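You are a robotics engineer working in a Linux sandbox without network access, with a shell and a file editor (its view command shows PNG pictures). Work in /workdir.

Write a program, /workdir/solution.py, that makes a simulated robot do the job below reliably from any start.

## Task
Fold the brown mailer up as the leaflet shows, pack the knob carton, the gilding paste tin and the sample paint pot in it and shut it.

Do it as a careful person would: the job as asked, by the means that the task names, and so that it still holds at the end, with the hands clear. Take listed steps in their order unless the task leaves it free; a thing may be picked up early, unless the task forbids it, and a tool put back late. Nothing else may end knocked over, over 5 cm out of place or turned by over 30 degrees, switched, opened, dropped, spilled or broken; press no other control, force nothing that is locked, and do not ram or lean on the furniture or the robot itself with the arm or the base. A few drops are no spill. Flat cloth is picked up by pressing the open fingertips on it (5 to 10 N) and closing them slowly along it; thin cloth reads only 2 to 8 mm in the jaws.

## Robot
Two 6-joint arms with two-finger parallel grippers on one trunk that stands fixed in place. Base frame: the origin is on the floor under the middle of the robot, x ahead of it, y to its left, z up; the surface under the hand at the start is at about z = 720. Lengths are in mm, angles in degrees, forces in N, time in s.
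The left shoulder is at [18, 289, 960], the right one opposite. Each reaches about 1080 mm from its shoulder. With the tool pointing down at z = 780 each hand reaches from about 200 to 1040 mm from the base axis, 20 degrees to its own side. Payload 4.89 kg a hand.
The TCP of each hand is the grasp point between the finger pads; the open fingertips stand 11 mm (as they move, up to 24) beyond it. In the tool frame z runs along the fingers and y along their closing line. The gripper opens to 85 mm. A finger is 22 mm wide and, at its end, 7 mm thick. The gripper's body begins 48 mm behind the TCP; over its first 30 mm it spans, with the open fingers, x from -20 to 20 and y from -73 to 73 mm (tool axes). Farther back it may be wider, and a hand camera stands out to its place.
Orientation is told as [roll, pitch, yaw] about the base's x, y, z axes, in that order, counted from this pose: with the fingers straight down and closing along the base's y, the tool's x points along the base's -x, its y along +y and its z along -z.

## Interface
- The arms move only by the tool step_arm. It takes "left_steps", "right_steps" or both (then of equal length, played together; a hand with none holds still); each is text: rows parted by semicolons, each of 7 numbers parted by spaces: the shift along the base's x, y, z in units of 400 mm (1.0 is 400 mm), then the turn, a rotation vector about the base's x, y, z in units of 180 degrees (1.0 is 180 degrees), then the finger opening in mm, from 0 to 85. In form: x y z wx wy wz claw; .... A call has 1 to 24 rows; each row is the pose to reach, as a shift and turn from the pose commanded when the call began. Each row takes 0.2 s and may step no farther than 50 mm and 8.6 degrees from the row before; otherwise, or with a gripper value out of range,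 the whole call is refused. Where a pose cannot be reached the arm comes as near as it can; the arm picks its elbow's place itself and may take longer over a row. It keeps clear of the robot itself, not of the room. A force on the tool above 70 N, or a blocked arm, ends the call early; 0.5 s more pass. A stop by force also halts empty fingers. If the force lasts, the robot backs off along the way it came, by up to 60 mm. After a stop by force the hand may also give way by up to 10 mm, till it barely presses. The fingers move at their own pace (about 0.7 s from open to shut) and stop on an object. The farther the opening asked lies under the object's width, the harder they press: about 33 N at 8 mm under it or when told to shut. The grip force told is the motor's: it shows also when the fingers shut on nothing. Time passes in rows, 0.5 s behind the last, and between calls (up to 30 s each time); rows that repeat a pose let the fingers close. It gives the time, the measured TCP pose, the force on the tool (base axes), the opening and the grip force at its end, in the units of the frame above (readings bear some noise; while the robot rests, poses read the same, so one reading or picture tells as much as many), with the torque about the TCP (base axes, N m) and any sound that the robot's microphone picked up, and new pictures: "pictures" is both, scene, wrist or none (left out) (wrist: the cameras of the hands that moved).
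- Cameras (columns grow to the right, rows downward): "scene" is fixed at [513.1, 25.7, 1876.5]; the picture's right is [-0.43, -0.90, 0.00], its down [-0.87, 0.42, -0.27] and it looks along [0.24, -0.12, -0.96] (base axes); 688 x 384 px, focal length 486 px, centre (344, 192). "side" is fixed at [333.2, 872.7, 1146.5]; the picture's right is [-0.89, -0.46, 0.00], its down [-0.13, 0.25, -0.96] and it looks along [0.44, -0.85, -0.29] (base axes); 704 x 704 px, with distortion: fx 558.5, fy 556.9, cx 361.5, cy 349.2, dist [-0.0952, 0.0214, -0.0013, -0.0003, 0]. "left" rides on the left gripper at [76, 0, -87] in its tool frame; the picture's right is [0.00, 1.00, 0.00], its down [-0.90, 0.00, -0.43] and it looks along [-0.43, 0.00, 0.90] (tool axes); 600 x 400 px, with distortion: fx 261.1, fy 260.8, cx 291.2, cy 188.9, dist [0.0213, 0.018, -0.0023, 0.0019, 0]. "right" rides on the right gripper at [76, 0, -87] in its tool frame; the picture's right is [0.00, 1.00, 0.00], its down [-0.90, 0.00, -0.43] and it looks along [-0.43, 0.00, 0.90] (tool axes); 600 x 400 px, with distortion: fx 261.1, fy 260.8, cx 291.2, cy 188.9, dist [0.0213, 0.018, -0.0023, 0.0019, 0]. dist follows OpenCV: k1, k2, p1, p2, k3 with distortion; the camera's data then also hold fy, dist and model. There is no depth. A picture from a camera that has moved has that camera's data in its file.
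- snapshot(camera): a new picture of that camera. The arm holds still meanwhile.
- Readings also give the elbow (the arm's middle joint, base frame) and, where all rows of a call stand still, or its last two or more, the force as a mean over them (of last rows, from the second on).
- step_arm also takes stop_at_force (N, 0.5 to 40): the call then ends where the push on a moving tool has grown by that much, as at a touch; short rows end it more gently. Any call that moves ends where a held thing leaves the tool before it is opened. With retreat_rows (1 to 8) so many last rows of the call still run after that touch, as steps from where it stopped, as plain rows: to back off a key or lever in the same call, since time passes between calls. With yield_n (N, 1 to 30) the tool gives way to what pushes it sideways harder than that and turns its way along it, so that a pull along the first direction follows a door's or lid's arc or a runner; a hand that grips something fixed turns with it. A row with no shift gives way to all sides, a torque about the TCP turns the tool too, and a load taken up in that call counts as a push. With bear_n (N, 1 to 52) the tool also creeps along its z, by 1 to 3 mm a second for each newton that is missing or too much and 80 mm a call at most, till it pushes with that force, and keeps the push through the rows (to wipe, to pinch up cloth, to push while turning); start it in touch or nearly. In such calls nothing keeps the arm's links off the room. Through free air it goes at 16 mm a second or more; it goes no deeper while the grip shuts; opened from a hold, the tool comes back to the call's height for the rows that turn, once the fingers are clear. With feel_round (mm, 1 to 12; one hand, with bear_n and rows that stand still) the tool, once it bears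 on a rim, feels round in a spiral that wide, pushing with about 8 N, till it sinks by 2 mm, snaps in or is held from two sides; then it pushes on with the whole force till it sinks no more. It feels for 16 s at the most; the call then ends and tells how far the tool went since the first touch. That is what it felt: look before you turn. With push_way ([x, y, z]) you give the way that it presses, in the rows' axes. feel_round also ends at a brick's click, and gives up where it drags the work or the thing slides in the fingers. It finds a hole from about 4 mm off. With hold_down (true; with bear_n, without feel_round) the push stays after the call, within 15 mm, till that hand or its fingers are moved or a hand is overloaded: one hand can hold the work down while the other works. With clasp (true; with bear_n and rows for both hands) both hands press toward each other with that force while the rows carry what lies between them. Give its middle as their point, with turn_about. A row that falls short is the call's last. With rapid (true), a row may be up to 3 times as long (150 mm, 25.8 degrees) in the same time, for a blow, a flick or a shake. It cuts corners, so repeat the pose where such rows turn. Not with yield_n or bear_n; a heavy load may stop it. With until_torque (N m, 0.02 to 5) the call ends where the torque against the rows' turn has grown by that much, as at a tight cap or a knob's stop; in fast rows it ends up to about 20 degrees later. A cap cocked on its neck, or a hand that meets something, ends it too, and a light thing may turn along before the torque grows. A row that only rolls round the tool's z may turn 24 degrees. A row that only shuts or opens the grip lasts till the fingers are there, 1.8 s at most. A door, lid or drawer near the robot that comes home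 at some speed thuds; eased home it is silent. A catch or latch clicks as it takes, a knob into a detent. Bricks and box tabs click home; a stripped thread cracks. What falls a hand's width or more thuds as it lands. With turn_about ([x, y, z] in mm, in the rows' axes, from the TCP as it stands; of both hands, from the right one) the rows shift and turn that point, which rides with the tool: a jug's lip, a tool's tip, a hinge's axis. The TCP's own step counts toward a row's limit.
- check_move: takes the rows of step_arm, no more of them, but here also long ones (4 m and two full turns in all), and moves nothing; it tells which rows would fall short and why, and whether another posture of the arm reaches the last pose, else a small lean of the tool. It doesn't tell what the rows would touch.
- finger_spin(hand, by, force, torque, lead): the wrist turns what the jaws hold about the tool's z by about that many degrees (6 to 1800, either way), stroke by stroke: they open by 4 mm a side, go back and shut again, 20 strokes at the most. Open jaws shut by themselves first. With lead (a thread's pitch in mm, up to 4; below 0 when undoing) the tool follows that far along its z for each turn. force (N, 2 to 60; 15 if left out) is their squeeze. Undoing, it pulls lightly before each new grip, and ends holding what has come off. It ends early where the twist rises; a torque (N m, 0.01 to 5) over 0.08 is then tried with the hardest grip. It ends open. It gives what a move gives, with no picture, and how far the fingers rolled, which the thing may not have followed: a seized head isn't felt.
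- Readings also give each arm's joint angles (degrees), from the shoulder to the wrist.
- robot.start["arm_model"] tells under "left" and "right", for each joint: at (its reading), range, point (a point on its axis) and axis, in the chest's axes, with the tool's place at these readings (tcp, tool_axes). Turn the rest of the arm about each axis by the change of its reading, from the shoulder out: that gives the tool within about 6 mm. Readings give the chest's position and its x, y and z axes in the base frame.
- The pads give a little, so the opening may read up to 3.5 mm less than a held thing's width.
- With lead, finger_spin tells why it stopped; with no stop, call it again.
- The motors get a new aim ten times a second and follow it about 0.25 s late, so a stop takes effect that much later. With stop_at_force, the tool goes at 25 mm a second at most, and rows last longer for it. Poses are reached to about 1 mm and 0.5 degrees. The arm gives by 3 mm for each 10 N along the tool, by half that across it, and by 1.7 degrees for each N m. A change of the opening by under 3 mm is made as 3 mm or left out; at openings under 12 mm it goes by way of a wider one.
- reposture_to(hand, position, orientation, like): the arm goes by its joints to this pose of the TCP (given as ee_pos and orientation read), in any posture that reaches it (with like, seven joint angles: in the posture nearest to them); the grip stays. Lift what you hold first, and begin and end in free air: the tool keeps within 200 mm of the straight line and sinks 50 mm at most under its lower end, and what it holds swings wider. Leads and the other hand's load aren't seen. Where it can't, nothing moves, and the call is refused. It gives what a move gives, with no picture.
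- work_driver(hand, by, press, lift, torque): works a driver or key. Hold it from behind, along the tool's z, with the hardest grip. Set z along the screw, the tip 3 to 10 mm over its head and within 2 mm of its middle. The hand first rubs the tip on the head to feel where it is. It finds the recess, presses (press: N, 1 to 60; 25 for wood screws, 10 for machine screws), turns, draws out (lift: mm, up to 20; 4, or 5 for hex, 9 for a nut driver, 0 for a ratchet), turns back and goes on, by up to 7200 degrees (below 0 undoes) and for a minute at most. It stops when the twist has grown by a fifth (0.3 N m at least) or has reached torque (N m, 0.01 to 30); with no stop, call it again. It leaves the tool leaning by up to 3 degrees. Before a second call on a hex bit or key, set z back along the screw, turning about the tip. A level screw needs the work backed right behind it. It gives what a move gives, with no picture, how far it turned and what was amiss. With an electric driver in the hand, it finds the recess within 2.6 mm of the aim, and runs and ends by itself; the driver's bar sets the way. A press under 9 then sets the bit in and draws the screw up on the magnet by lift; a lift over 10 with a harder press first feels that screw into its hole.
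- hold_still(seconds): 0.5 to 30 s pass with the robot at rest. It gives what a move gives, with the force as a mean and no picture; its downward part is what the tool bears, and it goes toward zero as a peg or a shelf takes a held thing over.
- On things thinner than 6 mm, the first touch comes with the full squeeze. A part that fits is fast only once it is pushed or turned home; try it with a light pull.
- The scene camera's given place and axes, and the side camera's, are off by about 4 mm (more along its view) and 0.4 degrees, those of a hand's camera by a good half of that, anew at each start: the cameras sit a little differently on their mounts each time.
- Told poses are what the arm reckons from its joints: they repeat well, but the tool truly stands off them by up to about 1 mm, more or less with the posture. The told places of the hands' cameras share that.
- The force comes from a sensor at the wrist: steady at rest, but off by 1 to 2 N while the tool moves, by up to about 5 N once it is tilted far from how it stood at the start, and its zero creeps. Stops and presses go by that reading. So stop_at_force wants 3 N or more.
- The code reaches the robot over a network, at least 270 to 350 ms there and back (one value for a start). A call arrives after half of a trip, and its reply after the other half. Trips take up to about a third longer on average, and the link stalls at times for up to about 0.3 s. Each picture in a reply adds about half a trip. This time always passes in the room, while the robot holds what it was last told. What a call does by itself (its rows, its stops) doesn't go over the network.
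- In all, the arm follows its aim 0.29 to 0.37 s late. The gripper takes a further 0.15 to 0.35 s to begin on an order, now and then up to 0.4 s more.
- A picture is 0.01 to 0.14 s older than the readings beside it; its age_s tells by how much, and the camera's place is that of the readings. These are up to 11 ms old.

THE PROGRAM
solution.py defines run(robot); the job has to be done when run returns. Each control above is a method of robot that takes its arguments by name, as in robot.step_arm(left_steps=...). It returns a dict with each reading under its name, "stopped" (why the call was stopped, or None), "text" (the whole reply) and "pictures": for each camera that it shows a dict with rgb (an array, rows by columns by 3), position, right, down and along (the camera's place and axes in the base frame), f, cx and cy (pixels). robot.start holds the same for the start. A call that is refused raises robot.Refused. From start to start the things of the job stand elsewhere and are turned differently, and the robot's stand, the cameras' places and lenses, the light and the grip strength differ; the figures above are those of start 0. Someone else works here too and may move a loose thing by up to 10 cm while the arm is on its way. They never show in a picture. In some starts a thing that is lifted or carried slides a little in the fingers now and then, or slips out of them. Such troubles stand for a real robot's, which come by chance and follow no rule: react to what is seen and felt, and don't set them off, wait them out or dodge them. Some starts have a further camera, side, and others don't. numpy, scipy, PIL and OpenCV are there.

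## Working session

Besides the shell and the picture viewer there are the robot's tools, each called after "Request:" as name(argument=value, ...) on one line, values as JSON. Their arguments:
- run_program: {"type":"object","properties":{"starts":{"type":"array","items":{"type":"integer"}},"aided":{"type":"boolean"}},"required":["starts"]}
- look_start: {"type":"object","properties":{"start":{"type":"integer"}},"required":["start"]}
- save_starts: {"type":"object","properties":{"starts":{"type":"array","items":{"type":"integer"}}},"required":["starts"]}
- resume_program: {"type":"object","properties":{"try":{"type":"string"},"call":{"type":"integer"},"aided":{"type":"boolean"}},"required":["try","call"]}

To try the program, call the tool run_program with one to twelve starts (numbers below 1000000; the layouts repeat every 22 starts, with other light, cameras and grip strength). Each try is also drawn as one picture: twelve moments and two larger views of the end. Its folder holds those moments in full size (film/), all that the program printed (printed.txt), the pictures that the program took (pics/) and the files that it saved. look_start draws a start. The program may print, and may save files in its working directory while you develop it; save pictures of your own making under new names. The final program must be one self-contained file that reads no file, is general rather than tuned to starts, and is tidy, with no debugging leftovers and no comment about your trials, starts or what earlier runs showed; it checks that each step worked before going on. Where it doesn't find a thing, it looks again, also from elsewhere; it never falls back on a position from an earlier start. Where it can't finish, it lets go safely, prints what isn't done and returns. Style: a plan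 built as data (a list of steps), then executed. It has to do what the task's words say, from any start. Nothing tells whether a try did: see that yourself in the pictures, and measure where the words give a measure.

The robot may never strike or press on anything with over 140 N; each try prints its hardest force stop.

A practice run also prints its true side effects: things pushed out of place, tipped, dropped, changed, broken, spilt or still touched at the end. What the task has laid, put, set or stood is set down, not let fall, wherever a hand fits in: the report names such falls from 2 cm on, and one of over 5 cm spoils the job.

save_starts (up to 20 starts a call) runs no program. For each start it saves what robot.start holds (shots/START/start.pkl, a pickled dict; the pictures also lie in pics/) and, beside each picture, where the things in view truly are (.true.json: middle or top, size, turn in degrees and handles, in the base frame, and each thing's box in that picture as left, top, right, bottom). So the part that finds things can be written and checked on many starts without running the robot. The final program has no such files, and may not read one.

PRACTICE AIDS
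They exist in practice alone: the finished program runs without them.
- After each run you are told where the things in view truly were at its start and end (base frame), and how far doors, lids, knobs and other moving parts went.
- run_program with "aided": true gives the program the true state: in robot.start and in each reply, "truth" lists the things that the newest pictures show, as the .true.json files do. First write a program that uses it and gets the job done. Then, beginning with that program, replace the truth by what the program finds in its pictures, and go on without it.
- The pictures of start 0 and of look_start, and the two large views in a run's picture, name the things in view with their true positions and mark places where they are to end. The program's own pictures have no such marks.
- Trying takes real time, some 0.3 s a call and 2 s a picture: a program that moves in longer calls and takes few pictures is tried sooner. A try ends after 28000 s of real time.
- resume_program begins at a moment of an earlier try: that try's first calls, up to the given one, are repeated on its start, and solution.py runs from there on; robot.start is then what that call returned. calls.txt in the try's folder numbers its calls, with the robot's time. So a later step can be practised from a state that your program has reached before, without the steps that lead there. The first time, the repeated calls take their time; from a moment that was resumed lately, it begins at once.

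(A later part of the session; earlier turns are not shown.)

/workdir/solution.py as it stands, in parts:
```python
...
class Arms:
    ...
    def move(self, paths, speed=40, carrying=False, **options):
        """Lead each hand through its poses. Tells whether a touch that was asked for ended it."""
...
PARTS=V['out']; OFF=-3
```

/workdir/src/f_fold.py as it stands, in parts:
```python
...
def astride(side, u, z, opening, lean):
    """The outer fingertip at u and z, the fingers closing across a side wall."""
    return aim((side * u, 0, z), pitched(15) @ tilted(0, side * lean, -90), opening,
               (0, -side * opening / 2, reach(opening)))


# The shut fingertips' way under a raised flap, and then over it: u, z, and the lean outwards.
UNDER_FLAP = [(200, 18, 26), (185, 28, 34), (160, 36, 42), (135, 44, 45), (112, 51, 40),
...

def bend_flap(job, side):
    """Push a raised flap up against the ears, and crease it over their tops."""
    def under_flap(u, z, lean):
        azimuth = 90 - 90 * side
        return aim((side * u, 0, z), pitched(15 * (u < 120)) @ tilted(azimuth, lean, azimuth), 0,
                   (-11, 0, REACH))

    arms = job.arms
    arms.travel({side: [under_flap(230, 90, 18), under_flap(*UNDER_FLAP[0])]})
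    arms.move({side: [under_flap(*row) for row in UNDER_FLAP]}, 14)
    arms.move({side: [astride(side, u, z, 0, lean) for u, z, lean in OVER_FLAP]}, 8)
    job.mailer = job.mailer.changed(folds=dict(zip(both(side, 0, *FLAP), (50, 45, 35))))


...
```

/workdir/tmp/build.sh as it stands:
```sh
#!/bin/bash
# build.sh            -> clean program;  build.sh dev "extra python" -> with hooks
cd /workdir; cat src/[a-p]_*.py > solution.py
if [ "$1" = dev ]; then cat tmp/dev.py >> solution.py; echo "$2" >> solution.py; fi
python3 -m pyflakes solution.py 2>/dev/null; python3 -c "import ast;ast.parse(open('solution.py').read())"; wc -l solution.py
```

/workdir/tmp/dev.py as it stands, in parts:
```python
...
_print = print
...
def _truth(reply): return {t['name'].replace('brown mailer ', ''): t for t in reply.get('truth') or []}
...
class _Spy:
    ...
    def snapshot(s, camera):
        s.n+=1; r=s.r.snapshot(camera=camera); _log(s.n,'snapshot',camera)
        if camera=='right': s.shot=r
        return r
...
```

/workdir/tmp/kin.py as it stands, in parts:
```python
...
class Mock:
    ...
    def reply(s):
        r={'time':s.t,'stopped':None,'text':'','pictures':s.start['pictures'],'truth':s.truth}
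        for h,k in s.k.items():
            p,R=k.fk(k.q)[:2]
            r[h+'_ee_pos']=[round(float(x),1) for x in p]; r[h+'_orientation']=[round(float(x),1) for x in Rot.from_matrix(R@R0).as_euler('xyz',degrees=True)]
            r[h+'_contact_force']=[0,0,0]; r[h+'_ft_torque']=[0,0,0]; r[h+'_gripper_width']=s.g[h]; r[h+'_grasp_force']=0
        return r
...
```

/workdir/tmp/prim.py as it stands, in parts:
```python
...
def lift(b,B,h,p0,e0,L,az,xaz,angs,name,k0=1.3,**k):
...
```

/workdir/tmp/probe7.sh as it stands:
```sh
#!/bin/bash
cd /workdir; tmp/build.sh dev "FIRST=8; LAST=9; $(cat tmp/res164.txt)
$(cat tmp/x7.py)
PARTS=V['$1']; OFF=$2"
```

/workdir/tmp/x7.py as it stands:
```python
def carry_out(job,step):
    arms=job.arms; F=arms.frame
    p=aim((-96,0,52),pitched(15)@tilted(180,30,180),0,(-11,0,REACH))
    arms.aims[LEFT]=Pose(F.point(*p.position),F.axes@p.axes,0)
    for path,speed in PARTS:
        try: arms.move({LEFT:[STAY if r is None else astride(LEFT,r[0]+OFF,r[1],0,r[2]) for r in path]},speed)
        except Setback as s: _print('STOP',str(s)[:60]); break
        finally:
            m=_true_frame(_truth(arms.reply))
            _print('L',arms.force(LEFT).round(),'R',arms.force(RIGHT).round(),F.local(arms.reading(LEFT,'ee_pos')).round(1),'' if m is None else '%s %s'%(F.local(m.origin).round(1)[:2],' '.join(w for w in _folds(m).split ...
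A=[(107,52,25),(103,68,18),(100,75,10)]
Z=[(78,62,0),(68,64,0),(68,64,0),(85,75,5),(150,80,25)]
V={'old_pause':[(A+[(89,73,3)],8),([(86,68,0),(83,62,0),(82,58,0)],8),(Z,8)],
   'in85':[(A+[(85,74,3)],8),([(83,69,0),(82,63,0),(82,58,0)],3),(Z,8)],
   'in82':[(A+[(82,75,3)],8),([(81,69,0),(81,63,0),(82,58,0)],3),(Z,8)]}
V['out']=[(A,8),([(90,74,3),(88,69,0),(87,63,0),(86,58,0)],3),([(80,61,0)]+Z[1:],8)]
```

Request:
resume_program(try="094_start164", call=156, aided=true)

```text
start 164: the program ran to its end; ended at 425 s after 4 calls; force stops 0; side effects: none; picture: runs/106_start164/film.png
truly, at the start (base frame, mm): brown mailer middle [795.0, -91.0, 721.0], turned 33.0 degrees; knob carton middle [672.0, -382.0, 743.0], turned -117.0 degrees; brown mailer inside top [793.0, -88.0, 723.0], turned 33.0 degrees; gilding paste tin middle [748.0, -421.0, 739.0], turned -117.0 degrees; sample paint pot middle [824.0, -459.0, 745.0], turned -117.0 degrees; brown mailer tuck flap middle [659.0, 118.0, 721.0], turned to -0.0 degrees (shut 90.0, open 0.0); brown mailer lid middle [702.0, 51.0, 721.0], turned to -0.0 degrees (shut 90.0, open 0.0); brown mailer left lid wing middle [615.0, -5.0, 721.0], turned to 0.0 degrees (shut 90.0, open 0.0); brown mailer right lid wing middle [789.0, 108.0, 721.0], turned to 0.0 degrees (shut 90.0, open 0.0); brown mailer back wall middle [748.0, -20.0, 721.0], turned to -0.0 degrees (shut 90.0, open 0.0); brown mailer left back ear middle [653.0, -83.0, 721.0], turned to 0.0 degrees (shut 90.0, open 0.0); brown mailer right back ear middle [845.0, 42.0, 721.0], turned to 0.0 degrees (shut 90.0, open 0.0); order board middle [748.0, -421.0, 724.0], turned -117.0 degrees; brown mailer left outer wall middle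 [692.0, -158.0, 721.0], turned to -0.0 degrees (shut 90.0, open 0.0); brown mailer left wall top middle [665.0, -176.0, 721.0], turned to 0.0 degrees (shut 90.0, open 0.0); brown mailer right outer wall middle [897.0, -25.0, 721.0], turned to -0.0 degrees (shut 90.0, open 0.0)
truly, at the end (base frame, mm): brown mailer middle [556.0, -51.0, 721.0], turned -84.0 degrees; knob carton middle [672.0, -382.0, 743.0], turned -117.0 degrees; brown mailer inside top [560.0, -51.0, 723.0], turned -84.0 degrees; gilding paste tin middle [748.0, -421.0, 739.0], turned -117.0 degrees; sample paint pot middle [824.0, -459.0, 745.0], turned -117.0 degrees; brown mailer front wall middle [491.0, -58.0, 749.0], turned to 70.6 degrees (shut 90.0, open 0.0); brown mailer right front ear middle [524.0, -147.0, 756.0], turned to 85.1 degrees (shut 90.0, open 0.0); brown mailer left inner wall middle [541.0, 93.0, 798.0], turned to 18.7 degrees (shut 90.0, open 0.0); brown mailer right back ear middle [612.0, -138.0, 757.0], turned to 83.9 degrees (shut 90.0, open 0.0); brown mailer back wall middle [625.0, -44.0, 748.0], turned to 63.8 degrees (shut 90.0, open 0.0); brown mailer right outer wall middle [568.0, -165.0, 741.0], turned to 43.0 degrees (shut 90.0, open 0.0); brown mailer left wall top middle [542.0, 81.0, 769.0], turned to 1.4 degrees (shut 90.0, open 0.0); brown mailer right wall top middle [571.0, -189.0, 763.0], turned to 0.2 degrees (shut 90.0, open 0.0); brown mailer right inner wall middle [573.0, -204.0, 791.0], turned to 19.9 degrees (shut 90.0, open 0.0); brown mailer left outer wall middle [544.0, 60.0, 744.0], turned to 49.8 degrees (shut 90.0, open 0.0); brown mailer left front ear middle [505.0, 36.0, 756.0], turned to 85.4 degrees (shut 90.0, open 0.0)
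truly, parts that move: brown mailer tuck flap turns from 90 (shut) to 0 (open) degrees: -0 at the start, -0 to -0 on the way, -0 at the end; brown mailer lid turns from 90 (shut) to 0 (open) degrees: -0 at the start, -0 to -0 on the way, -0 at the end; brown mailer left lid wing turns from 90 (shut) to 0 (open) degrees: 0 at the start, -6.3 to 0 on the way, -6.3 at the end; brown mailer right lid wing turns from 90 (shut) to 0 (open) degrees: 0 at the start, -0.4 to 0 on the way, -0.4 at the end; brown mailer back wall turns from 90 (shut) to 0 (open) degrees: -0 at the start, -0 to 64.6 on the way, 63.8 at the end; brown mailer left back ear turns from 90 (shut) to 0 (open) degrees: 0 at the start, 0 to 92.7 on the way, 87.5 at the end; brown mailer right back ear turns from 90 (shut) to 0 (open) degrees: 0 at the start, 0 to 118.6 on the way, 83.9 at the end; brown mailer left outer wall turns from 90 (shut) to 0 (open) degrees: -0 at the start, -0 to 90.5 on the way, 49.8 at the end
L [-9. -2.  2.] R [ 7. -1. 27.] [-103.5   -5.6   98.2] [0.4 0.1] low=88 lwt=2 liw=16
L [-9.  0.  7.] R [-0.  0. 22.] [-85.   -5.6  83.3] [19.4  0.4] low=90 lwt=12 liw=20
L [0. 2. 1.] R [-1.  0. -1.] [-157.4   -5.9  100.6] [55.5  3.3] low=50 liw=19
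The mailer is folded, packed and shut.
sim 425 real 33 calls 160
```

```bash
cd /workdir; sed -i "s/in('low','lwt','liw')/in('low','lwt','liw','lw=','bw=')/" tmp/x7.py; cat >> tmp/x7.py <<'EOF'
V['peek']=[(A[:1],8),(A[1:2],8),(A[2:],8)]
def AFTER(job):
    if PARTS is V['peek']:
        for cam in ('side','scene','left','right'): job.arms.robot.snapshot(camera=cam)
        _print(job.arms.reply['text'][:420])
EOF
tmp/probe7.sh peek -3
```

```text
1533 solution.py
```

Request:
resume_program(try="094_start164", call=156, aided=true)

```text
start 164: the program ran to its end; ended at 420 s after 7 calls; force stops 0; side effects: order box right back ear is still touched; order box right front ear is still touched; order box right dust is still touched; order box left roll is still touched; picture: runs/107_start164/film.png
truly, at the start (base frame, mm): brown mailer middle [795.0, -91.0, 721.0], turned 33.0 degrees; knob carton middle [672.0, -382.0, 743.0], turned -117.0 degrees; brown mailer inside top [793.0, -88.0, 723.0], turned 33.0 degrees; gilding paste tin middle [748.0, -421.0, 739.0], turned -117.0 degrees; sample paint pot middle [824.0, -459.0, 745.0], turned -117.0 degrees; brown mailer tuck flap middle [659.0, 118.0, 721.0], turned to -0.0 degrees (shut 90.0, open 0.0); brown mailer lid middle [702.0, 51.0, 721.0], turned to -0.0 degrees (shut 90.0, open 0.0); brown mailer left lid wing middle [615.0, -5.0, 721.0], turned to 0.0 degrees (shut 90.0, open 0.0); brown mailer right lid wing middle [789.0, 108.0, 721.0], turned to 0.0 degrees (shut 90.0, open 0.0); brown mailer back wall middle [748.0, -20.0, 721.0], turned to -0.0 degrees (shut 90.0, open 0.0); brown mailer left back ear middle [653.0, -83.0, 721.0], turned to 0.0 degrees (shut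 90.0, open 0.0); brown mailer right back ear middle [845.0, 42.0, 721.0], turned to 0.0 degrees (shut 90.0, open 0.0); order board middle [748.0, -421.0, 724.0], turned -117.0 degrees; brown mailer left outer wall middle [692.0, -158.0, 721.0], turned to -0.0 degrees (shut 90.0, open 0.0); brown mailer left wall top middle [665.0, -176.0, 721.0], turned to 0.0 degrees (shut 90.0, open 0.0); brown mailer right outer wall middle [897.0, -25.0, 721.0], turned to -0.0 degrees (shut 90.0, open 0.0)
truly, at the end (base frame, mm): brown mailer middle [552.0, 4.0, 730.0], turned -89.0 degrees; knob carton middle [672.0, -382.0, 743.0], turned -117.0 degrees; brown mailer inside top [556.0, 4.0, 732.0], turned -89.0 degrees; gilding paste tin middle [748.0, -421.0, 739.0], turned -117.0 degrees; sample paint pot middle [824.0, -459.0, 745.0], turned -117.0 degrees; brown mailer left wall top middle [551.0, 93.0, 801.0], turned to 2.2 degrees (shut 90.0, open 0.0); brown mailer left inner wall middle [551.0, 81.0, 831.0], turned to 16.6 degrees (shut 90.0, open 0.0); brown mailer right back ear middle [584.0, -85.0, 749.0], turned to 97.0 degrees (shut 90.0, open 0.0); brown mailer right front ear middle [523.0, -87.0, 748.0], turned to 94.7 degrees (shut 90.0, open 0.0); brown mailer right outer wall middle [553.0, -112.0, 740.0], turned to 44.6 degrees (shut 90.0, open 0.0); brown mailer left outer wall middle [551.0, 95.0, 769.0], turned to 88.1 degrees (shut 90.0, open 0.0); brown mailer right wall top middle [554.0, -137.0, 760.0], turned to 0.2 degrees (shut 90.0, open 0.0); brown mailer left front ear middle [521.0, 91.0, 766.0], turned to 89.5 degrees (shut 90.0, open 0.0); brown mailer right inner wall middle [554.0, -154.0, 787.0], turned to 19.9 degrees (shut 90.0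, open 0.0); brown mailer left lid wing middle [607.0, 96.0, 854.0], turned to -4.3 degrees (shut 90.0, open 0.0); brown mailer right lid wing middle [608.0, -109.0, 834.0], turned to -0.4 degrees (shut 90.0, open 0.0)
truly, parts that move: brown mailer tuck flap turns from 90 (shut) to 0 (open) degrees: -0 at the start, -0 to -0 on the way, -0 at the end; brown mailer lid turns from 90 (shut) to 0 (open) degrees: -0 at the start, -0 to -0 on the way, -0 at the end; brown mailer left lid wing turns from 90 (shut) to 0 (open) degrees: 0 at the start, -4.3 to 0 on the way, -4.3 at the end; brown mailer right lid wing turns from 90 (shut) to 0 (open) degrees: 0 at the start, -0.4 to 0 on the way, -0.4 at the end; brown mailer back wall turns from 90 (shut) to 0 (open) degrees: -0 at the start, -0 to -0 on the way, -0 at the end; brown mailer left back ear turns from 90 (shut) to 0 (open) degrees: 0 at the start, 0 to 89.5 on the way, 89.5 at the end; brown mailer right back ear turns from 90 (shut) to 0 (open) degrees: 0 at the start, 0 to 97 on the way, 97 at the end; brown mailer left outer wall turns from 90 (shut) to 0 (open) degrees: -0 at the start, -0 to 88.2 on the way, 88.1 at the end
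L [-1.  1.  1.] R [-0.  0. 25.] [-113.8   -5.3   72.6] [ 0.1 -0.2] low=88 liw=16 lw=-4
L [-4.  1. -1.] R [ 6. -0. 26.] [-108.3   -6.    89.3] [ 0.4 -0.2] low=88 liw=16 lw=-4
L [-9. -1.  1.] R [ 7. -0. 26.] [-103.8   -6.2   97.7] [0.4 0.1] low=88 lwt=2 liw=17 lw=-4
The mailer is folded, packed and shut.
time: 417.7
left_ee_pos: [543.7, 108.1, 817.7]
left_orientation: [-9.6, -15.3, 1.2]
left_contact_force: [-1.5, 8.8, 1.3]
left_ft_torque: [0.11, 0.09, -0.06]
left_gripper_width: 0.0
left_grasp_force: 22.4
left_joint angles: [17.5, 24.3, 0.0, 122.9, 164.7, 85.7, 18.1]
left_elbow: [225.1, 360.8, 1347.1]
right_ee_pos: [555.5, -85.0, 780.8]
right_orientation: [-11.1, -0.2, 90.9]
right_contact_force: [-0.2, -6.6, 25.7]
rig
sim 418 real 25 calls 163
```

```bash
cd /workdir; ls runs/107_start164/pics runs/107_start164/film
```

```text
runs/107_start164/film:
00_408s.png
01_408s.png
02_408s.png
03_419s.png
04_419s.png
05_419s.png
06_419s.png
07_419s.png
08_419s.png
09_420s.png
10_420s.png
11_420s.png

runs/107_start164/pics:
201_side.json
201_side.png
202_scene.json
202_scene.png
203_left.json
203_left.png
204_right.json
204_right.png
```

```bash
cd /workdir; python3 -c "
from PIL import Image
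a=Image.open('runs/107_start164/pics/201_side.png').convert('RGB').crop((190,260,560,560)).resize((740,600),Image.LANCZOS)
b=Image.open('runs/107_start164/pics/203_left.png').convert('RGB')
c=Image.new('RGB',(1340,600)); c.paste(a,(0,0)); c.paste(b,(740,100)); c.save('tmp/lift.png')"
```

```text
(no output)
```

View /workdir/tmp/lift.png

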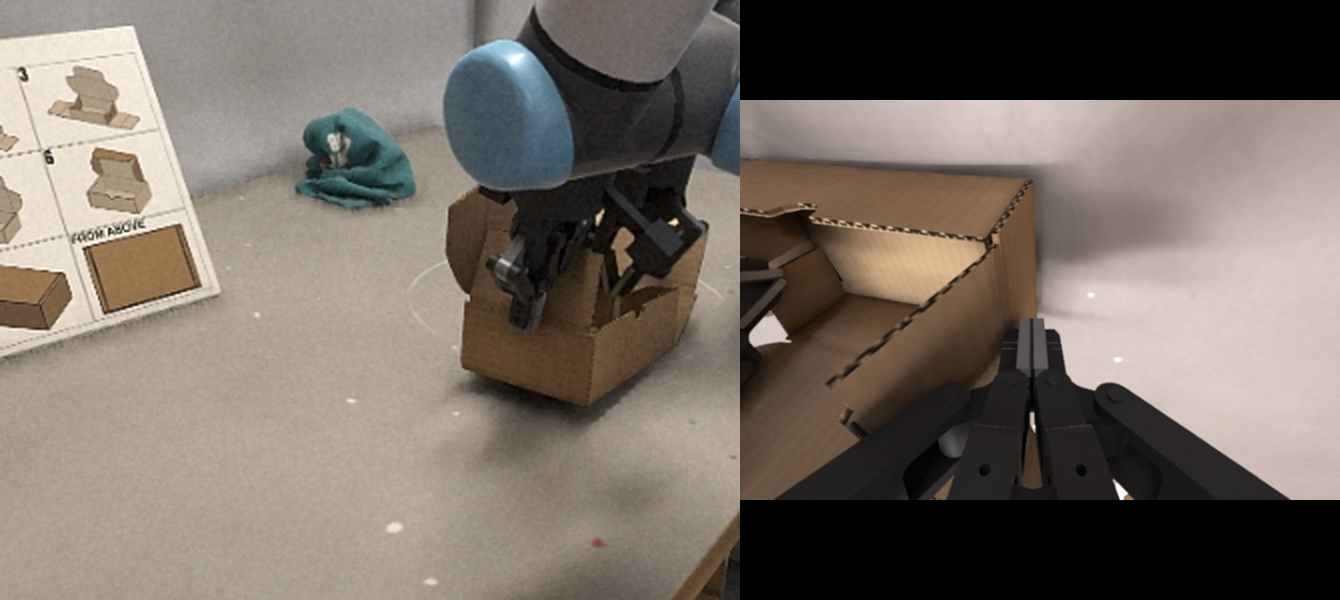

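```bash
cd /workdir; python3 - <<'EOF'
s=open('tmp/x7.py').read()
s=s.replace("_print('L',","_print('wall z',_truth(arms.reply).get('left outer wall',{'centre':[0]*3})['centre'][2],'L',")
s+="V['arc']=[([(120,54,30),(120,71,28),(104,75,12)],8),([(90,74,3)],3),([(88,69,0),(87,63,0),(86,58,0)],3),([(80,61,0)]+Z[1:],8)]\n"
open('tmp/x7.py','w').write(s)
EOF
tmp/probe7.sh arc -4
```

```text
1534 solution.py
```

Request:
resume_program(try="094_start164", call=156, aided=true)

```text
start 164: the program ran to its end; ended at 425 s after 4 calls; force stops 0; side effects: order box right back ear is still touched; order box right front ear is still touched; picture: runs/108_start164/film.png
truly, at the start (base frame, mm): brown mailer middle [795.0, -91.0, 721.0], turned 33.0 degrees; knob carton middle [672.0, -382.0, 743.0], turned -117.0 degrees; brown mailer inside top [793.0, -88.0, 723.0], turned 33.0 degrees; gilding paste tin middle [748.0, -421.0, 739.0], turned -117.0 degrees; sample paint pot middle [824.0, -459.0, 745.0], turned -117.0 degrees; brown mailer tuck flap middle [659.0, 118.0, 721.0], turned to -0.0 degrees (shut 90.0, open 0.0); brown mailer lid middle [702.0, 51.0, 721.0], turned to -0.0 degrees (shut 90.0, open 0.0); brown mailer left lid wing middle [615.0, -5.0, 721.0], turned to 0.0 degrees (shut 90.0, open 0.0); brown mailer right lid wing middle [789.0, 108.0, 721.0], turned to 0.0 degrees (shut 90.0, open 0.0); brown mailer back wall middle [748.0, -20.0, 721.0], turned to -0.0 degrees (shut 90.0, open 0.0); brown mailer left back ear middle [653.0, -83.0, 721.0], turned to 0.0 degrees (shut 90.0, open 0.0); brown mailer right back ear middle [845.0, 42.0, 721.0], turned to 0.0 degrees (shut 90.0, open 0.0); order board middle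 [748.0, -421.0, 724.0], turned -117.0 degrees; brown mailer left outer wall middle [692.0, -158.0, 721.0], turned to -0.0 degrees (shut 90.0, open 0.0); brown mailer left wall top middle [665.0, -176.0, 721.0], turned to 0.0 degrees (shut 90.0, open 0.0); brown mailer right outer wall middle [897.0, -25.0, 721.0], turned to -0.0 degrees (shut 90.0, open 0.0)
truly, at the end (base frame, mm): brown mailer middle [551.0, 4.0, 721.0], turned -89.0 degrees; knob carton middle [672.0, -382.0, 743.0], turned -117.0 degrees; brown mailer inside top [555.0, 4.0, 723.0], turned -89.0 degrees; gilding paste tin middle [748.0, -421.0, 739.0], turned -117.0 degrees; sample paint pot middle [824.0, -459.0, 745.0], turned -117.0 degrees; brown mailer left inner wall middle [549.0, 129.0, 800.0], turned to 18.8 degrees (shut 90.0, open 0.0); brown mailer right back ear middle [584.0, -83.0, 748.0], turned to 93.7 degrees (shut 90.0, open 0.0); brown mailer right front ear middle [522.0, -85.0, 748.0], turned to 93.0 degrees (shut 90.0, open 0.0); brown mailer right outer wall middle [553.0, -110.0, 742.0], turned to 44.7 degrees (shut 90.0, open 0.0); brown mailer right wall top middle [554.0, -133.0, 765.0], turned to 0.2 degrees (shut 90.0, open 0.0); brown mailer left wall top middle [549.0, 135.0, 769.0], turned to 34.3 degrees (shut 90.0, open 0.0); brown mailer right inner wall middle [554.0, -147.0, 793.0], turned to 19.9 degrees (shut 90.0, open 0.0); brown mailer right lid wing middle [608.0, -98.0, 835.0], turned to -0.4 degrees (shut 90.0, open 0.0); brown mailer left lid wing middle [604.0, 108.0, 835.0], turned to -1.5 degrees (shut 90.0, open 0.0); brown mailer left outer wall middle [549.0, 116.0, 744.0], turned to 49.9 degrees (shut 90.0, open 0.0); brown mailer left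 front ear middle [519.0, 94.0, 748.0], turned to 88.5 degrees (shut 90.0, open 0.0)
truly, parts that move: brown mailer tuck flap turns from 90 (shut) to 0 (open) degrees: -0 at the start, -0 to -0 on the way, -0 at the end; brown mailer lid turns from 90 (shut) to 0 (open) degrees: -0 at the start, -0 to -0 on the way, -0 at the end; brown mailer left lid wing turns from 90 (shut) to 0 (open) degrees: 0 at the start, -5.2 to 0 on the way, -1.5 at the end; brown mailer right lid wing turns from 90 (shut) to 0 (open) degrees: 0 at the start, -0.4 to 0 on the way, -0.4 at the end; brown mailer back wall turns from 90 (shut) to 0 (open) degrees: -0 at the start, -0 to -0 on the way, -0 at the end; brown mailer left back ear turns from 90 (shut) to 0 (open) degrees: 0 at the start, 0 to 90.1 on the way, 89.6 at the end; brown mailer right back ear turns from 90 (shut) to 0 (open) degrees: 0 at the start, 0 to 93.7 on the way, 93.7 at the end; brown mailer left outer wall turns from 90 (shut) to 0 (open) degrees: -0 at the start, -0 to 90.5 on the way, 49.9 at the end
wall z 751.0 L [-2.  1.  1.] R [-0.  0. 24.] [-105.7   -5.6   97.8] [ 0.1 -0.9] low=87 lwt=3 liw=22 lw=-4
wall z 751.0 L [-9. -0.  4.] R [-0.  0. 24.] [-89.6  -5.8  97.8] [ 0.1 -0.9] low=90 lwt=16 liw=32 lw=-5
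wall z 751.0 L [-4. -3. 20.] R [-1.  2. 24.] [-81.9  -5.8  88.9] [ 0.4 -0.9] low=90 lwt=68 liw=26 lw=-3
wall z 744.0 L [1. 1. 1.] R [-1.  0. 25.] [-155.9   -5.2  101. ] [ 0.4 -0.9] low=50 lwt=34 liw=19
The mailer is folded, packed and shut.
sim 425 real 41 calls 160
```

```bash
cd /workdir; tmp/probe7.sh arc 4
```

```text
1534 solution.py
```

Request:
resume_program(try="094_start164", call=156, aided=true)

```text
start 164: the program ran to its end; ended at 426 s after 4 calls; force stops 0; side effects: order box right back ear is still touched; order box right front ear is still touched; picture: runs/109_start164/film.png
truly, at the start (base frame, mm): brown mailer middle [795.0, -91.0, 721.0], turned 33.0 degrees; knob carton middle [672.0, -382.0, 743.0], turned -117.0 degrees; brown mailer inside top [793.0, -88.0, 723.0], turned 33.0 degrees; gilding paste tin middle [748.0, -421.0, 739.0], turned -117.0 degrees; sample paint pot middle [824.0, -459.0, 745.0], turned -117.0 degrees; brown mailer tuck flap middle [659.0, 118.0, 721.0], turned to -0.0 degrees (shut 90.0, open 0.0); brown mailer lid middle [702.0, 51.0, 721.0], turned to -0.0 degrees (shut 90.0, open 0.0); brown mailer left lid wing middle [615.0, -5.0, 721.0], turned to 0.0 degrees (shut 90.0, open 0.0); brown mailer right lid wing middle [789.0, 108.0, 721.0], turned to 0.0 degrees (shut 90.0, open 0.0); brown mailer back wall middle [748.0, -20.0, 721.0], turned to -0.0 degrees (shut 90.0, open 0.0); brown mailer left back ear middle [653.0, -83.0, 721.0], turned to 0.0 degrees (shut 90.0, open 0.0); brown mailer right back ear middle [845.0, 42.0, 721.0], turned to 0.0 degrees (shut 90.0, open 0.0); order board middle [748.0, -421.0, 724.0], turned -117.0 degrees; brown mailer left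 outer wall middle [692.0, -158.0, 721.0], turned to -0.0 degrees (shut 90.0, open 0.0); brown mailer left wall top middle [665.0, -176.0, 721.0], turned to 0.0 degrees (shut 90.0, open 0.0); brown mailer right outer wall middle [897.0, -25.0, 721.0], turned to -0.0 degrees (shut 90.0, open 0.0)
truly, at the end (base frame, mm): brown mailer middle [551.0, 4.0, 721.0], turned -89.0 degrees; knob carton middle [672.0, -382.0, 743.0], turned -117.0 degrees; brown mailer inside top [555.0, 4.0, 723.0], turned -89.0 degrees; gilding paste tin middle [748.0, -421.0, 739.0], turned -117.0 degrees; sample paint pot middle [824.0, -459.0, 745.0], turned -117.0 degrees; brown mailer right back ear middle [584.0, -83.0, 748.0], turned to 93.7 degrees (shut 90.0, open 0.0); brown mailer left inner wall middle [549.0, 128.0, 800.0], turned to 18.8 degrees (shut 90.0, open 0.0); brown mailer right front ear middle [522.0, -85.0, 748.0], turned to 93.0 degrees (shut 90.0, open 0.0); brown mailer right outer wall middle [553.0, -110.0, 742.0], turned to 44.7 degrees (shut 90.0, open 0.0); brown mailer right wall top middle [554.0, -133.0, 765.0], turned to 0.2 degrees (shut 90.0, open 0.0); brown mailer left wall top middle [548.0, 136.0, 769.0], turned to 38.2 degrees (shut 90.0, open 0.0); brown mailer right inner wall middle [554.0, -147.0, 793.0], turned to 19.9 degrees (shut 90.0, open 0.0); brown mailer right lid wing middle [608.0, -98.0, 835.0], turned to -0.4 degrees (shut 90.0, open 0.0); brown mailer left lid wing middle [604.0, 109.0, 835.0], turned to -1.5 degrees (shut 90.0, open 0.0); brown mailer left outer wall middle [549.0, 117.0, 744.0], turned to 49.3 degrees (shut 90.0, open 0.0); brown mailer left front ear middle [519.0, 94.0, 748.0], turned to 89.9 degrees (shut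 90.0, open 0.0)
truly, parts that move: brown mailer tuck flap turns from 90 (shut) to 0 (open) degrees: -0 at the start, -0 to -0 on the way, -0 at the end; brown mailer lid turns from 90 (shut) to 0 (open) degrees: -0 at the start, -0 to -0 on the way, -0 at the end; brown mailer left lid wing turns from 90 (shut) to 0 (open) degrees: 0 at the start, -5.5 to 0 on the way, -1.5 at the end; brown mailer right lid wing turns from 90 (shut) to 0 (open) degrees: 0 at the start, -0.4 to 0 on the way, -0.4 at the end; brown mailer back wall turns from 90 (shut) to 0 (open) degrees: -0 at the start, -0 to -0 on the way, -0 at the end; brown mailer left back ear turns from 90 (shut) to 0 (open) degrees: 0 at the start, 0 to 89.8 on the way, 89.5 at the end; brown mailer right back ear turns from 90 (shut) to 0 (open) degrees: 0 at the start, 0 to 93.7 on the way, 93.7 at the end; brown mailer left outer wall turns from 90 (shut) to 0 (open) degrees: -0 at the start, -0 to 90.3 on the way, 49.3 at the end
wall z 750.0 L [-2.  0.  2.] R [-1.  0. 25.] [-112.7   -5.2   97.2] [ 0.1 -0.9] low=83 lwt=3 liw=20 lw=-2
wall z 751.0 L [-6.  0.  2.] R [-0.  0. 25.] [-96.8  -5.4  96.1] [ 0.1 -0.9] low=90 lwt=8 liw=29 lw=-6
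wall z 751.0 L [ 0. -3. 21.] R [-1.  1. 24.] [-88.7  -5.6  88.4] [ 0.1 -0.9] low=89 lwt=75 liw=18
wall z 744.0 L [0. 1. 1.] R [-1.  1. 24.] [-163.9   -5.    99.6] [ 0.1 -0.9] low=49 lwt=38 liw=19
The mailer is folded, packed and shut.
sim 426 real 48 calls 160
```

```bash
cd /workdir; python3 - <<'EOF'
p='src/f_fold.py'; s=open(p).read()
old=s[s.index("# The shut fingertips' way under a raised flap"):s.index("def bend_flap")]
new='''# The shut fingertips' way under a raised flap, up past its crease, over that and away: u, z, and
# the lean outwards. The flap is let back while they rise, or they would drag the tray up.
UNDER_FLAP = [(200, 18, 26), (185, 28, 34), (160, 36, 42), (135, 44, 45), (112, 51, 40),
              (96, 52, 30)]
UP_FLAP = [(120, 54, 30), (120, 71, 28), (104, 75, 12)]
OVER_FLAP = [(90, 74, 3), (88, 69, 0), (87, 63, 0), (86, 58, 0)]
OFF_FLAP = [(80, 61, 0), (68, 64, 0), (68, 64, 0), (85, 75, 5), (150, 80, 25)]


'''
s=s.replace(old,new)
s=s.replace('''    arms.move({side: [astride(side, u, z, 0, lean) for u, z, lean in OVER_FLAP]}, 8)
''','''    for path, speed in ((UP_FLAP, 8), (OVER_FLAP, 3), (OFF_FLAP, 8)):
        arms.move({side: [astride(side, u, z, 0, lean) for u, z, lean in path]}, speed)
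''')
open(p,'w').write(s)
EOF
diff -r src tmp/src_092; tail -1 runs/095_start164/solution.py | cut -c1-200; tail -1 runs/093_start153/solution.py | cut -c1-200
grep -o "RESUME=.*" runs/095_start164/solution.py | tail -1 > tmp/res151.txt; cut -c1-80 tmp/res151.txt; grep -o "[0-9.]*: ([0-9]*," tmp/res151.txt
tmp/build.sh dev "FIRST=8; LAST=10; $(cat tmp/res151.txt)"
```

```text
diff -r src/f_fold.py tmp/src_092/f_fold.py
213,214c213
< # The shut fingertips' way under a raised flap, up past its crease, over that and away: u, z, and
< # the lean outwards. The flap is let back while they rise, or they would drag the tray up.
---
> # The shut fingertips' way under a raised flap, and then over it: u, z, and the lean outwards.
217,219c216,217
< UP_FLAP = [(120, 54, 30), (120, 71, 28), (104, 75, 12)]
< OVER_FLAP = [(90, 74, 3), (88, 69, 0), (87, 63, 0), (86, 58, 0)]
< OFF_FLAP = [(80, 61, 0), (68, 64, 0), (68, 64, 0), (85, 75, 5), (150, 80, 25)]
---
> OVER_FLAP = [(107, 52, 25), (103, 68, 18), (100, 75, 10), (89, 73, 3), (86, 68, 0), (83, 62, 0),
>              (82, 58, 0), (78, 62, 0), (68, 64, 0), (68, 64, 0), (85, 75, 5), (150, 80, 25)]
232,233c230
<     for path, speed in ((UP_FLAP, 8), (OVER_FLAP, 3), (OFF_FLAP, 8)):
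<         arms.move({side: [astride(side, u, z, 0, lean) for u, z, lean in path]}, speed)
---
>     arms.move({side: [astride(side, u, z, 0, lean) for u, z, lean in OVER_FLAP]}, 8)
TRIES=1
TRIES=4; LAST=9
RESUME={390.5: (151, [551.86, 4.43, 720.0], -88.91, {'front wall': 66.2, 'back w
390.5: (151,
401.5: (153,
1514 solution.py
```

Request:
resume_program(try="094_start164", call=151, aided=true)

```text
start 164: the program ran to its end; ended at 537 s after 53 calls; force stops 0; side effects: none; picture: runs/110_start164/film.png
truly, at the start (base frame, mm): brown mailer middle [795.0, -91.0, 721.0], turned 33.0 degrees; knob carton middle [672.0, -382.0, 743.0], turned -117.0 degrees; brown mailer inside top [793.0, -88.0, 723.0], turned 33.0 degrees; gilding paste tin middle [748.0, -421.0, 739.0], turned -117.0 degrees; sample paint pot middle [824.0, -459.0, 745.0], turned -117.0 degrees; brown mailer tuck flap middle [659.0, 118.0, 721.0], turned to -0.0 degrees (shut 90.0, open 0.0); brown mailer lid middle [702.0, 51.0, 721.0], turned to -0.0 degrees (shut 90.0, open 0.0); brown mailer left lid wing middle [615.0, -5.0, 721.0], turned to 0.0 degrees (shut 90.0, open 0.0); brown mailer right lid wing middle [789.0, 108.0, 721.0], turned to 0.0 degrees (shut 90.0, open 0.0); brown mailer back wall middle [748.0, -20.0, 721.0], turned to -0.0 degrees (shut 90.0, open 0.0); brown mailer left back ear middle [653.0, -83.0, 721.0], turned to 0.0 degrees (shut 90.0, open 0.0); brown mailer right back ear middle [845.0, 42.0, 721.0], turned to 0.0 degrees (shut 90.0, open 0.0); order board middle [748.0, -421.0, 724.0], turned -117.0 degrees; brown mailer left outer wall middle [692.0, -158.0, 721.0], turned to -0.0 degrees (shut 90.0, open 0.0); brown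 mailer left wall top middle [665.0, -176.0, 721.0], turned to 0.0 degrees (shut 90.0, open 0.0); brown mailer right outer wall middle [897.0, -25.0, 721.0], turned to -0.0 degrees (shut 90.0, open 0.0)
truly, at the end (base frame, mm): brown mailer middle [551.0, 3.0, 721.0], turned -89.0 degrees; knob carton middle [672.0, -382.0, 743.0], turned -117.0 degrees; brown mailer inside top [555.0, 3.0, 723.0], turned -89.0 degrees; gilding paste tin middle [748.0, -421.0, 739.0], turned -117.0 degrees; sample paint pot middle [824.0, -459.0, 745.0], turned -117.0 degrees; brown mailer right lid wing middle [612.0, -99.0, 835.0], turned to -0.5 degrees (shut 90.0, open 0.0); brown mailer left lid wing middle [608.0, 108.0, 835.0], turned to -1.4 degrees (shut 90.0, open 0.0); brown mailer right wall top middle [553.0, -87.0, 779.0], turned to 94.6 degrees (shut 90.0, open 0.0); brown mailer left wall top middle [549.0, 94.0, 779.0], turned to 91.8 degrees (shut 90.0, open 0.0); brown mailer right front ear middle [521.0, -87.0, 750.0], turned to 89.5 degrees (shut 90.0, open 0.0); brown mailer right outer wall middle [553.0, -90.0, 751.0], turned to 89.5 degrees (shut 90.0, open 0.0); brown mailer left front ear middle [517.0, 93.0, 750.0], turned to 89.5 degrees (shut 90.0, open 0.0); brown mailer left outer wall middle [549.0, 97.0, 751.0], turned to 89.5 degrees (shut 90.0, open 0.0); brown mailer right inner wall middle [553.0, -83.0, 750.0], turned to 84.7 degrees (shut 90.0, open 0.0); brown mailer left inner wall middle [549.0, 90.0, 751.0], turned to 87.5 degrees (shut 90.0, open 0.0); brown mailer right back ear middle [585.0, -86.0, 750.0], turned to 89.5 degrees (shut 90.0, open 0.0)
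truly, parts that move: brown mailer tuck flap turns from 90 (shut) to 0 (open) degrees: -0 at the start, -0 to -0 on the way, 0 at the end; brown mailer lid turns from 90 (shut) to 0 (open) degrees: -0 at the start, -2.6 to 0.8 on the way, -0.8 at the end; brown mailer left lid wing turns from 90 (shut) to 0 (open) degrees: 0 at the start, -3.5 to 0 on the way, -1.4 at the end; brown mailer right lid wing turns from 90 (shut) to 0 (open) degrees: 0 at the start, -0.5 to 1.4 on the way, -0.5 at the end; brown mailer back wall turns from 90 (shut) to 0 (open) degrees: -0 at the start, -0 to 92.4 on the way, 88.8 at the end; brown mailer left back ear turns from 90 (shut) to 0 (open) degrees: 0 at the start, 0 to 90 on the way, 89.5 at the end; brown mailer right back ear turns from 90 (shut) to 0 (open) degrees: 0 at the start, 0 to 94.1 on the way, 89.5 at the end; brown mailer left outer wall turns from 90 (shut) to 0 (open) degrees: -0 at the start, -0 to 90.4 on the way, 89.5 at the end
roll the left wall in
roll the right wall in
The mailer is folded, packed and shut.
sim 537 real 331 calls 204
```

```bash
cd /workdir; d=$(ls -d runs/110_*); sed -E 's/ (rfe|rbe|lfe|lbe|RB|RF|LF|LB)[=:][-0-9]+//g' $d/log.txt | cut -c1-190
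```

```text
STEP roll the left wall in after call 151
## roll the left wall in
152 t394/8 r [94.7  0.6 81.3] F[-1.  0.  0.] w84.8/0  | [-0.2 -0.6] 0.2 fw=65.0 bw=57.8 liw=16 row=45 riw=20
153 t400/19 r [87.8  1.3 67.5] F[-1.  0.  8.] w24.0/0  | [-0.2 -0.6] 0.2 fw=91.7 bw=91.5 liw=16 row=45 riw=20
154 t403/27 r [87.   1.9 60.7] F[ 0. -1. 25.] w26.8/4  | [-0.2 -0.6] 0.2 fw=92.4 bw=92.4 l=-3 liw=16 row=45 riw=20
155 t407/37 l [-219.8   -0.6   34.2] F[0. 1. 1.] w0.0/23  | [-0.2 -0.7] 0.2 fw=92.4 bw=92.3 low=44 liw=16 row=45 riw=20
156 t410/47 l [-118.    -3.6   66.4] F[-3.  2.  1.] w0.0/18  | [-0.3 -0.9] 0.1 low=88 liw=16 row=45 riw=20
157 t415/58 l [-109.1   -5.7   97.6] F[-2.  2.  0.] w0.0/22  | [ 0.1 -0.9] 0.1 low=85 lwt=3 liw=21 lw=-4 row=45 riw=20
158 t418/66 l [-85.2  -6.2  89.4] F[-2. -2. 21.] w0.0/18  | [ 0.1 -0.9] 0.1 low=90 lwt=66 liw=25 lw=-2 row=45 riw=20
159 t423/77 l [-160.    -5.7  100.6] F[0. 1. 1.] w0.0/23  | [ 0.1 -0.9] 0.1 low=90 lwt=42 liw=20 lw=-3 row=45 riw=20
160 t425/83 l [-184.4   -8.4   59.8] F[1. 2. 1.] w48.4/0  | [-0.  -0.7] 0.2 bw=91.7 low=90 lwt=40 row=45 riw=20
161 t429/93 l [-79.2  -7.   74.1] F[-2. -2.  6.] w48.8/2  | [ 0.1 -0.9] 0.1 low=90 lwt=60 liw=40 row=45 riw=20
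162 t432/96 r [87.9  0.8 66.7] F[-2.  0.  4.] w23.2/0  | [ 0.1 -0.9] 0.1 low=90 lwt=64 liw=39 row=45 riw=20
163 t437/107 l [-84.9  -5.8  37.6] F[4. 1. 5.] w22.0/13  | [-0.2 -0.5] -0.2 low=89 lwt=85 liw=81 row=44 riw=20
164 t439/113 l [-90.4  -6.5  37.8] F[ 0. -2.  6.] w9.2/27  | [ 0.1 -1.2] -0.2 low=90 lwt=72 liw=108 row=44 riw=20
165 t440/116 l [-90.4  -6.4  37.8] F[ 0. -1.  7.] w9.2/27  | [ 0.1 -1.2] -0.2 low=90 lwt=72 liw=108 row=44 riw=20
166 t443/122 l [-90.   -5.7  32.7] F[-4. -6. 33.] w9.2/28  heard: click, click | [ 0.1 -0.9] 0.1 low=90 lwt=81 liw=99 row=44 riw=20
167 t444/127 l [-90.1  -5.9  32.7] F[ 0. -1.  4.] w9.2/28  | [ 0.1 -1.2] -0.2 low=90 lwt=82 liw=99 row=44 riw=20
168 t447/132 l [-90.3  -6.   32.7] F[0. 0. 0.] w40.4/0  | [-0.3 -1.2] -0.2 low=90 lwt=82 liw=98 row=44 riw=20
169 t449/136 l [-89.4  -5.1  93.1] F[-0.  1.  0.] w0.0/21  | [-0.3 -1.2] -0.2 low=90 lwt=82 liw=98 row=44 riw=20
170 t451/140 l [-88.3  -5.1  86. ] F[-0. -6. 31.] w0.0/18  | [-0.3 -1.2] -0.2 low=90 lwt=94 liw=86 row=44 riw=20
171 t453/143 l [-89.5 -15.1 121.3] F[ 0.  0. -0.] w0.0/21  | [-0.3 -1.2] -0.2 low=90 lwt=93 liw=86 row=44 riw=20
172 t454/146 r [87.7  0.4 74.3] F[-1.  0. -0.] w21.2/0 row 3 (right): the held thing left the tool; | [-0.3 -1.5] -0.2 low=90 lwt=93 liw=86 row=44 riw=20
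173 t455/147 r [87.7  0.3 74.6] F[-1.  0. -1.] w21.2/0  | [-0.3 -1.5] -0.2 low=90 lwt=93 liw=86 row=44 riw=20
174 t457/149 r [ 87.5 -13.1 144.3] F[-0.  0. -1.] w21.2/0  | [-0.5 -1.5] -0.1 low=90 lwt=93 liw=86 riw=20
175 t462/154 l [-260.   -39.7  170.3] F[ 0.  0. -0.] w0.0/20 r [259.8 -39.  169.4] F[-1.  0. -0.] w0.0/21  | [-0.3 -1.5] -0.2 low=90 lwt=93 liw=86 row=44 riw=20
176 t464/157 r [  0.8 -20.1 250.5] F[-0.  0. -0.] w0.0/21  | [-0.5 -1.5] -0.2 fw=88.1 bw=88.8 low=90 lwt=93 liw=86
177 snapshot right
178 t468/162 r [259.8 -40.3 169.6] F[-1.  0. -0.] w0.0/21  | [-0.3 -1.5] -0.2 low=90 lwt=93 liw=86 row=44 riw=20
   LOOK look c178 [549.9   4.1] -88.9 share 0.94 fw=87.9 bw=87.7 low=89 lwt=88 liw=90 row=44 rwt=10 riw=10
   TRUE err [ 0.8 -0.5] 0.17 fw=88.1 bw=88.8 low=90 lwt=93 liw=86
STEP roll the right wall in after call 178
## roll the right wall in
179 t470/165 l [-89.6  -6.1  46.7] F[-0.  1.  1.] w36.0/0  | [-0.8  0.5] -0.2 fw=88.1 bw=88.8 low=90 lwt=93 liw=86 riw=20
180 t472/168 l [-89.8  -5.9  46.5] F[0. 0. 1.] w9.6/28  | [0.2 0.5] -0.2 fw=88.1 bw=88.8 low=90 lwt=93 liw=88 riw=20
181 t474/173 l [-89.5  -6.   46.4] F[-3. -5. 27.] w9.6/28  | [0.2 0.5] -0.2 fw=88.1 bw=88.8 low=90 lwt=93 liw=88 riw=20
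182 t478/184 r [220.3  -1.   34.9] F[-1. -1.  0.] w0.0/21  | [0.4 0.5] -0.1 fw=88.1 bw=88.8 low=90 lwt=93 liw=88 row=44 riw=20
183 t481/193 r [117.5  -3.2  66.3] F[ 1. -0. -0.] w0.0/18  | [0.5 0.8] -0.2 low=90 lwt=93 liw=88 row=89 riw=20
184 t487/209 r [109.2  -5.8  96.1] F[ 0. -0.  0.] w0.0/21  | [0.5 1.1] 0.1 low=90 lwt=93 liw=88 row=86 rwt=2 riw=23
185 t490/221 r [85.2 -5.3 84.6] F[-1. -0. 11.] w0.0/21  | [0.5 1.1] 0.1 low=90 lwt=93 liw=88 row=89 rwt=98 riw=25
186 t495/234 r [159.6  -5.2  99.5] F[-1. -0. -0.] w0.0/21  | [0.5 1.1] 0.1 low=90 lwt=93 liw=88 row=50 rwt=49 riw=24
187 t497/240 r [184.2  -7.2  58.4] F[ 0. -1. -0.] w47.6/0  | [0.6 1.3] 0.2 fw=88.1 low=90 lwt=93 liw=88 row=50 rwt=49 riw=24
188 t502/251 r [79.5 -7.8 71.7] F[-0.  0.  0.] w48.0/0  | [0.5 1.1] 0.1 low=90 lwt=93 liw=88 row=88 rwt=72 riw=30
189 t504/258 r [79.2 -6.4 49.3] F[-2.  0.  1.] w36.0/1 row 10 (right): the held thing left the tool | [0.6 1.3] 0.2 fw=88.1 low=90 lwt=93 liw=88 row=89 rwt=98 riw=45
190 t507/267 r [85.1 -5.9 38.2] F[-5. -1.  6.] w22.4/16  | [0.8 1.1] 0.1 low=90 lwt=93 liw=88 row=89 rwt=88 riw=76
191 t509/273 r [91.1 -5.8 38.6] F[ 3. -1.  7.] w9.2/18  | [0.8 1.1] 0.1 low=90 lwt=93 liw=88 row=90 rwt=72 riw=108
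192 t510/277 r [91.1 -5.8 38.6] F[ 2. -1.  7.] w9.2/18  | [0.8 1.1] 0.1 low=90 lwt=93 liw=88 row=90 rwt=73 riw=108
193 t513/284 r [91.  -5.1 29.3] F[ 2. -1. 22.] w9.2/18  heard: click, click | [0.8 1.1] 0.1 low=90 lwt=93 liw=88 row=90 rwt=81 riw=100
194 t514/288 r [91.  -5.1 29.2] F[-1.  2. -0.] w9.2/18  | [0.8 1.1] 0.1 low=90 lwt=93 liw=88 row=90 rwt=81 riw=100
195 t516/293 r [91.1 -5.4 29.5] F[-1.  0. -1.] w40.4/0  | [0.8 1.1] 0.1 low=90 lwt=93 liw=88 row=90 rwt=81 riw=98
196 t519/301 r [89.  -5.  93.4] F[-1. -0. -0.] w0.0/20  | [0.8 1.1] 0.1 low=90 lwt=93 liw=87 row=90 rwt=81 riw=98
197 t522/308 r [88.8 -4.6 85.1] F[-2. -7. 27.] w0.0/18  | [0.8 1.1] 0.1 low=90 lwt=93 liw=87 row=90 rwt=95 riw=86
198 t524/314 r [ 90.5 -15.2 122.2] F[-1.  0. -0.] w0.0/20  | [0.8 1.1] 0.1 low=90 lwt=93 liw=87 row=90 rwt=95 riw=85
199 t525/316 l [-89.6  -5.9  33.4] F[0. 1. 1.] w36.4/0  | [0.9 1. ] 0.2 fw=89.1 low=90 lwt=92 liw=88 row=90 rwt=95 riw=85
200 t527/318 l [-89.7 -25.2 100.8] F[ 0.  0. -0.] w36.4/0  | [0.8 1.1] 0.1 low=90 lwt=92 liw=88 row=90 rwt=95 riw=85
201 t530/322 l [-259.8  -39.   169.4] F[ 0.  1. -0.] w0.0/21 r [259.8 -39.9 169.2] F[-1.  0. -0.] w0.0/20  | [0.8 1.1] 0.1 low=90 lwt=92 liw=88 row=90 rwt=95 riw=85
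202 t534/327 r [  1.3 -19.4 249.4] F[-1. -0.  0.] w0.0/21  | [0.9 0.9] 0.1 fw=89.1 low=90 lwt=92 liw=88 rwt=95
203 snapshot right
204 t537/331 r [259.8 -40.2 170.5] F[-1.  0. -0.] w0.0/20  | [0.8 1.1] 0.1 low=90 lwt=92 liw=88 row=90 rwt=95 riw=85
   LOOK look c204 [549.5   3.2] -88.9 share 0.92 fw=90.4 bw=87.5 low=90 lwt=86 liw=90 row=90 rwt=88 riw=90
   TRUE err [ 0.  -1.3] -0.09 fw=89.1 low=90 lwt=92 liw=88 rwt=95
## The mailer is folded, packed and shut.
```

```bash
cd /workdir; tmp/build.sh dev "FIRST=8; LAST=9; $(cat tmp/res151.txt)
for P in (UP_FLAP,OVER_FLAP,OFF_FLAP): P[:]=[(u+4,z,l) for u,z,l in P]"
```

```text
1515 solution.py
```

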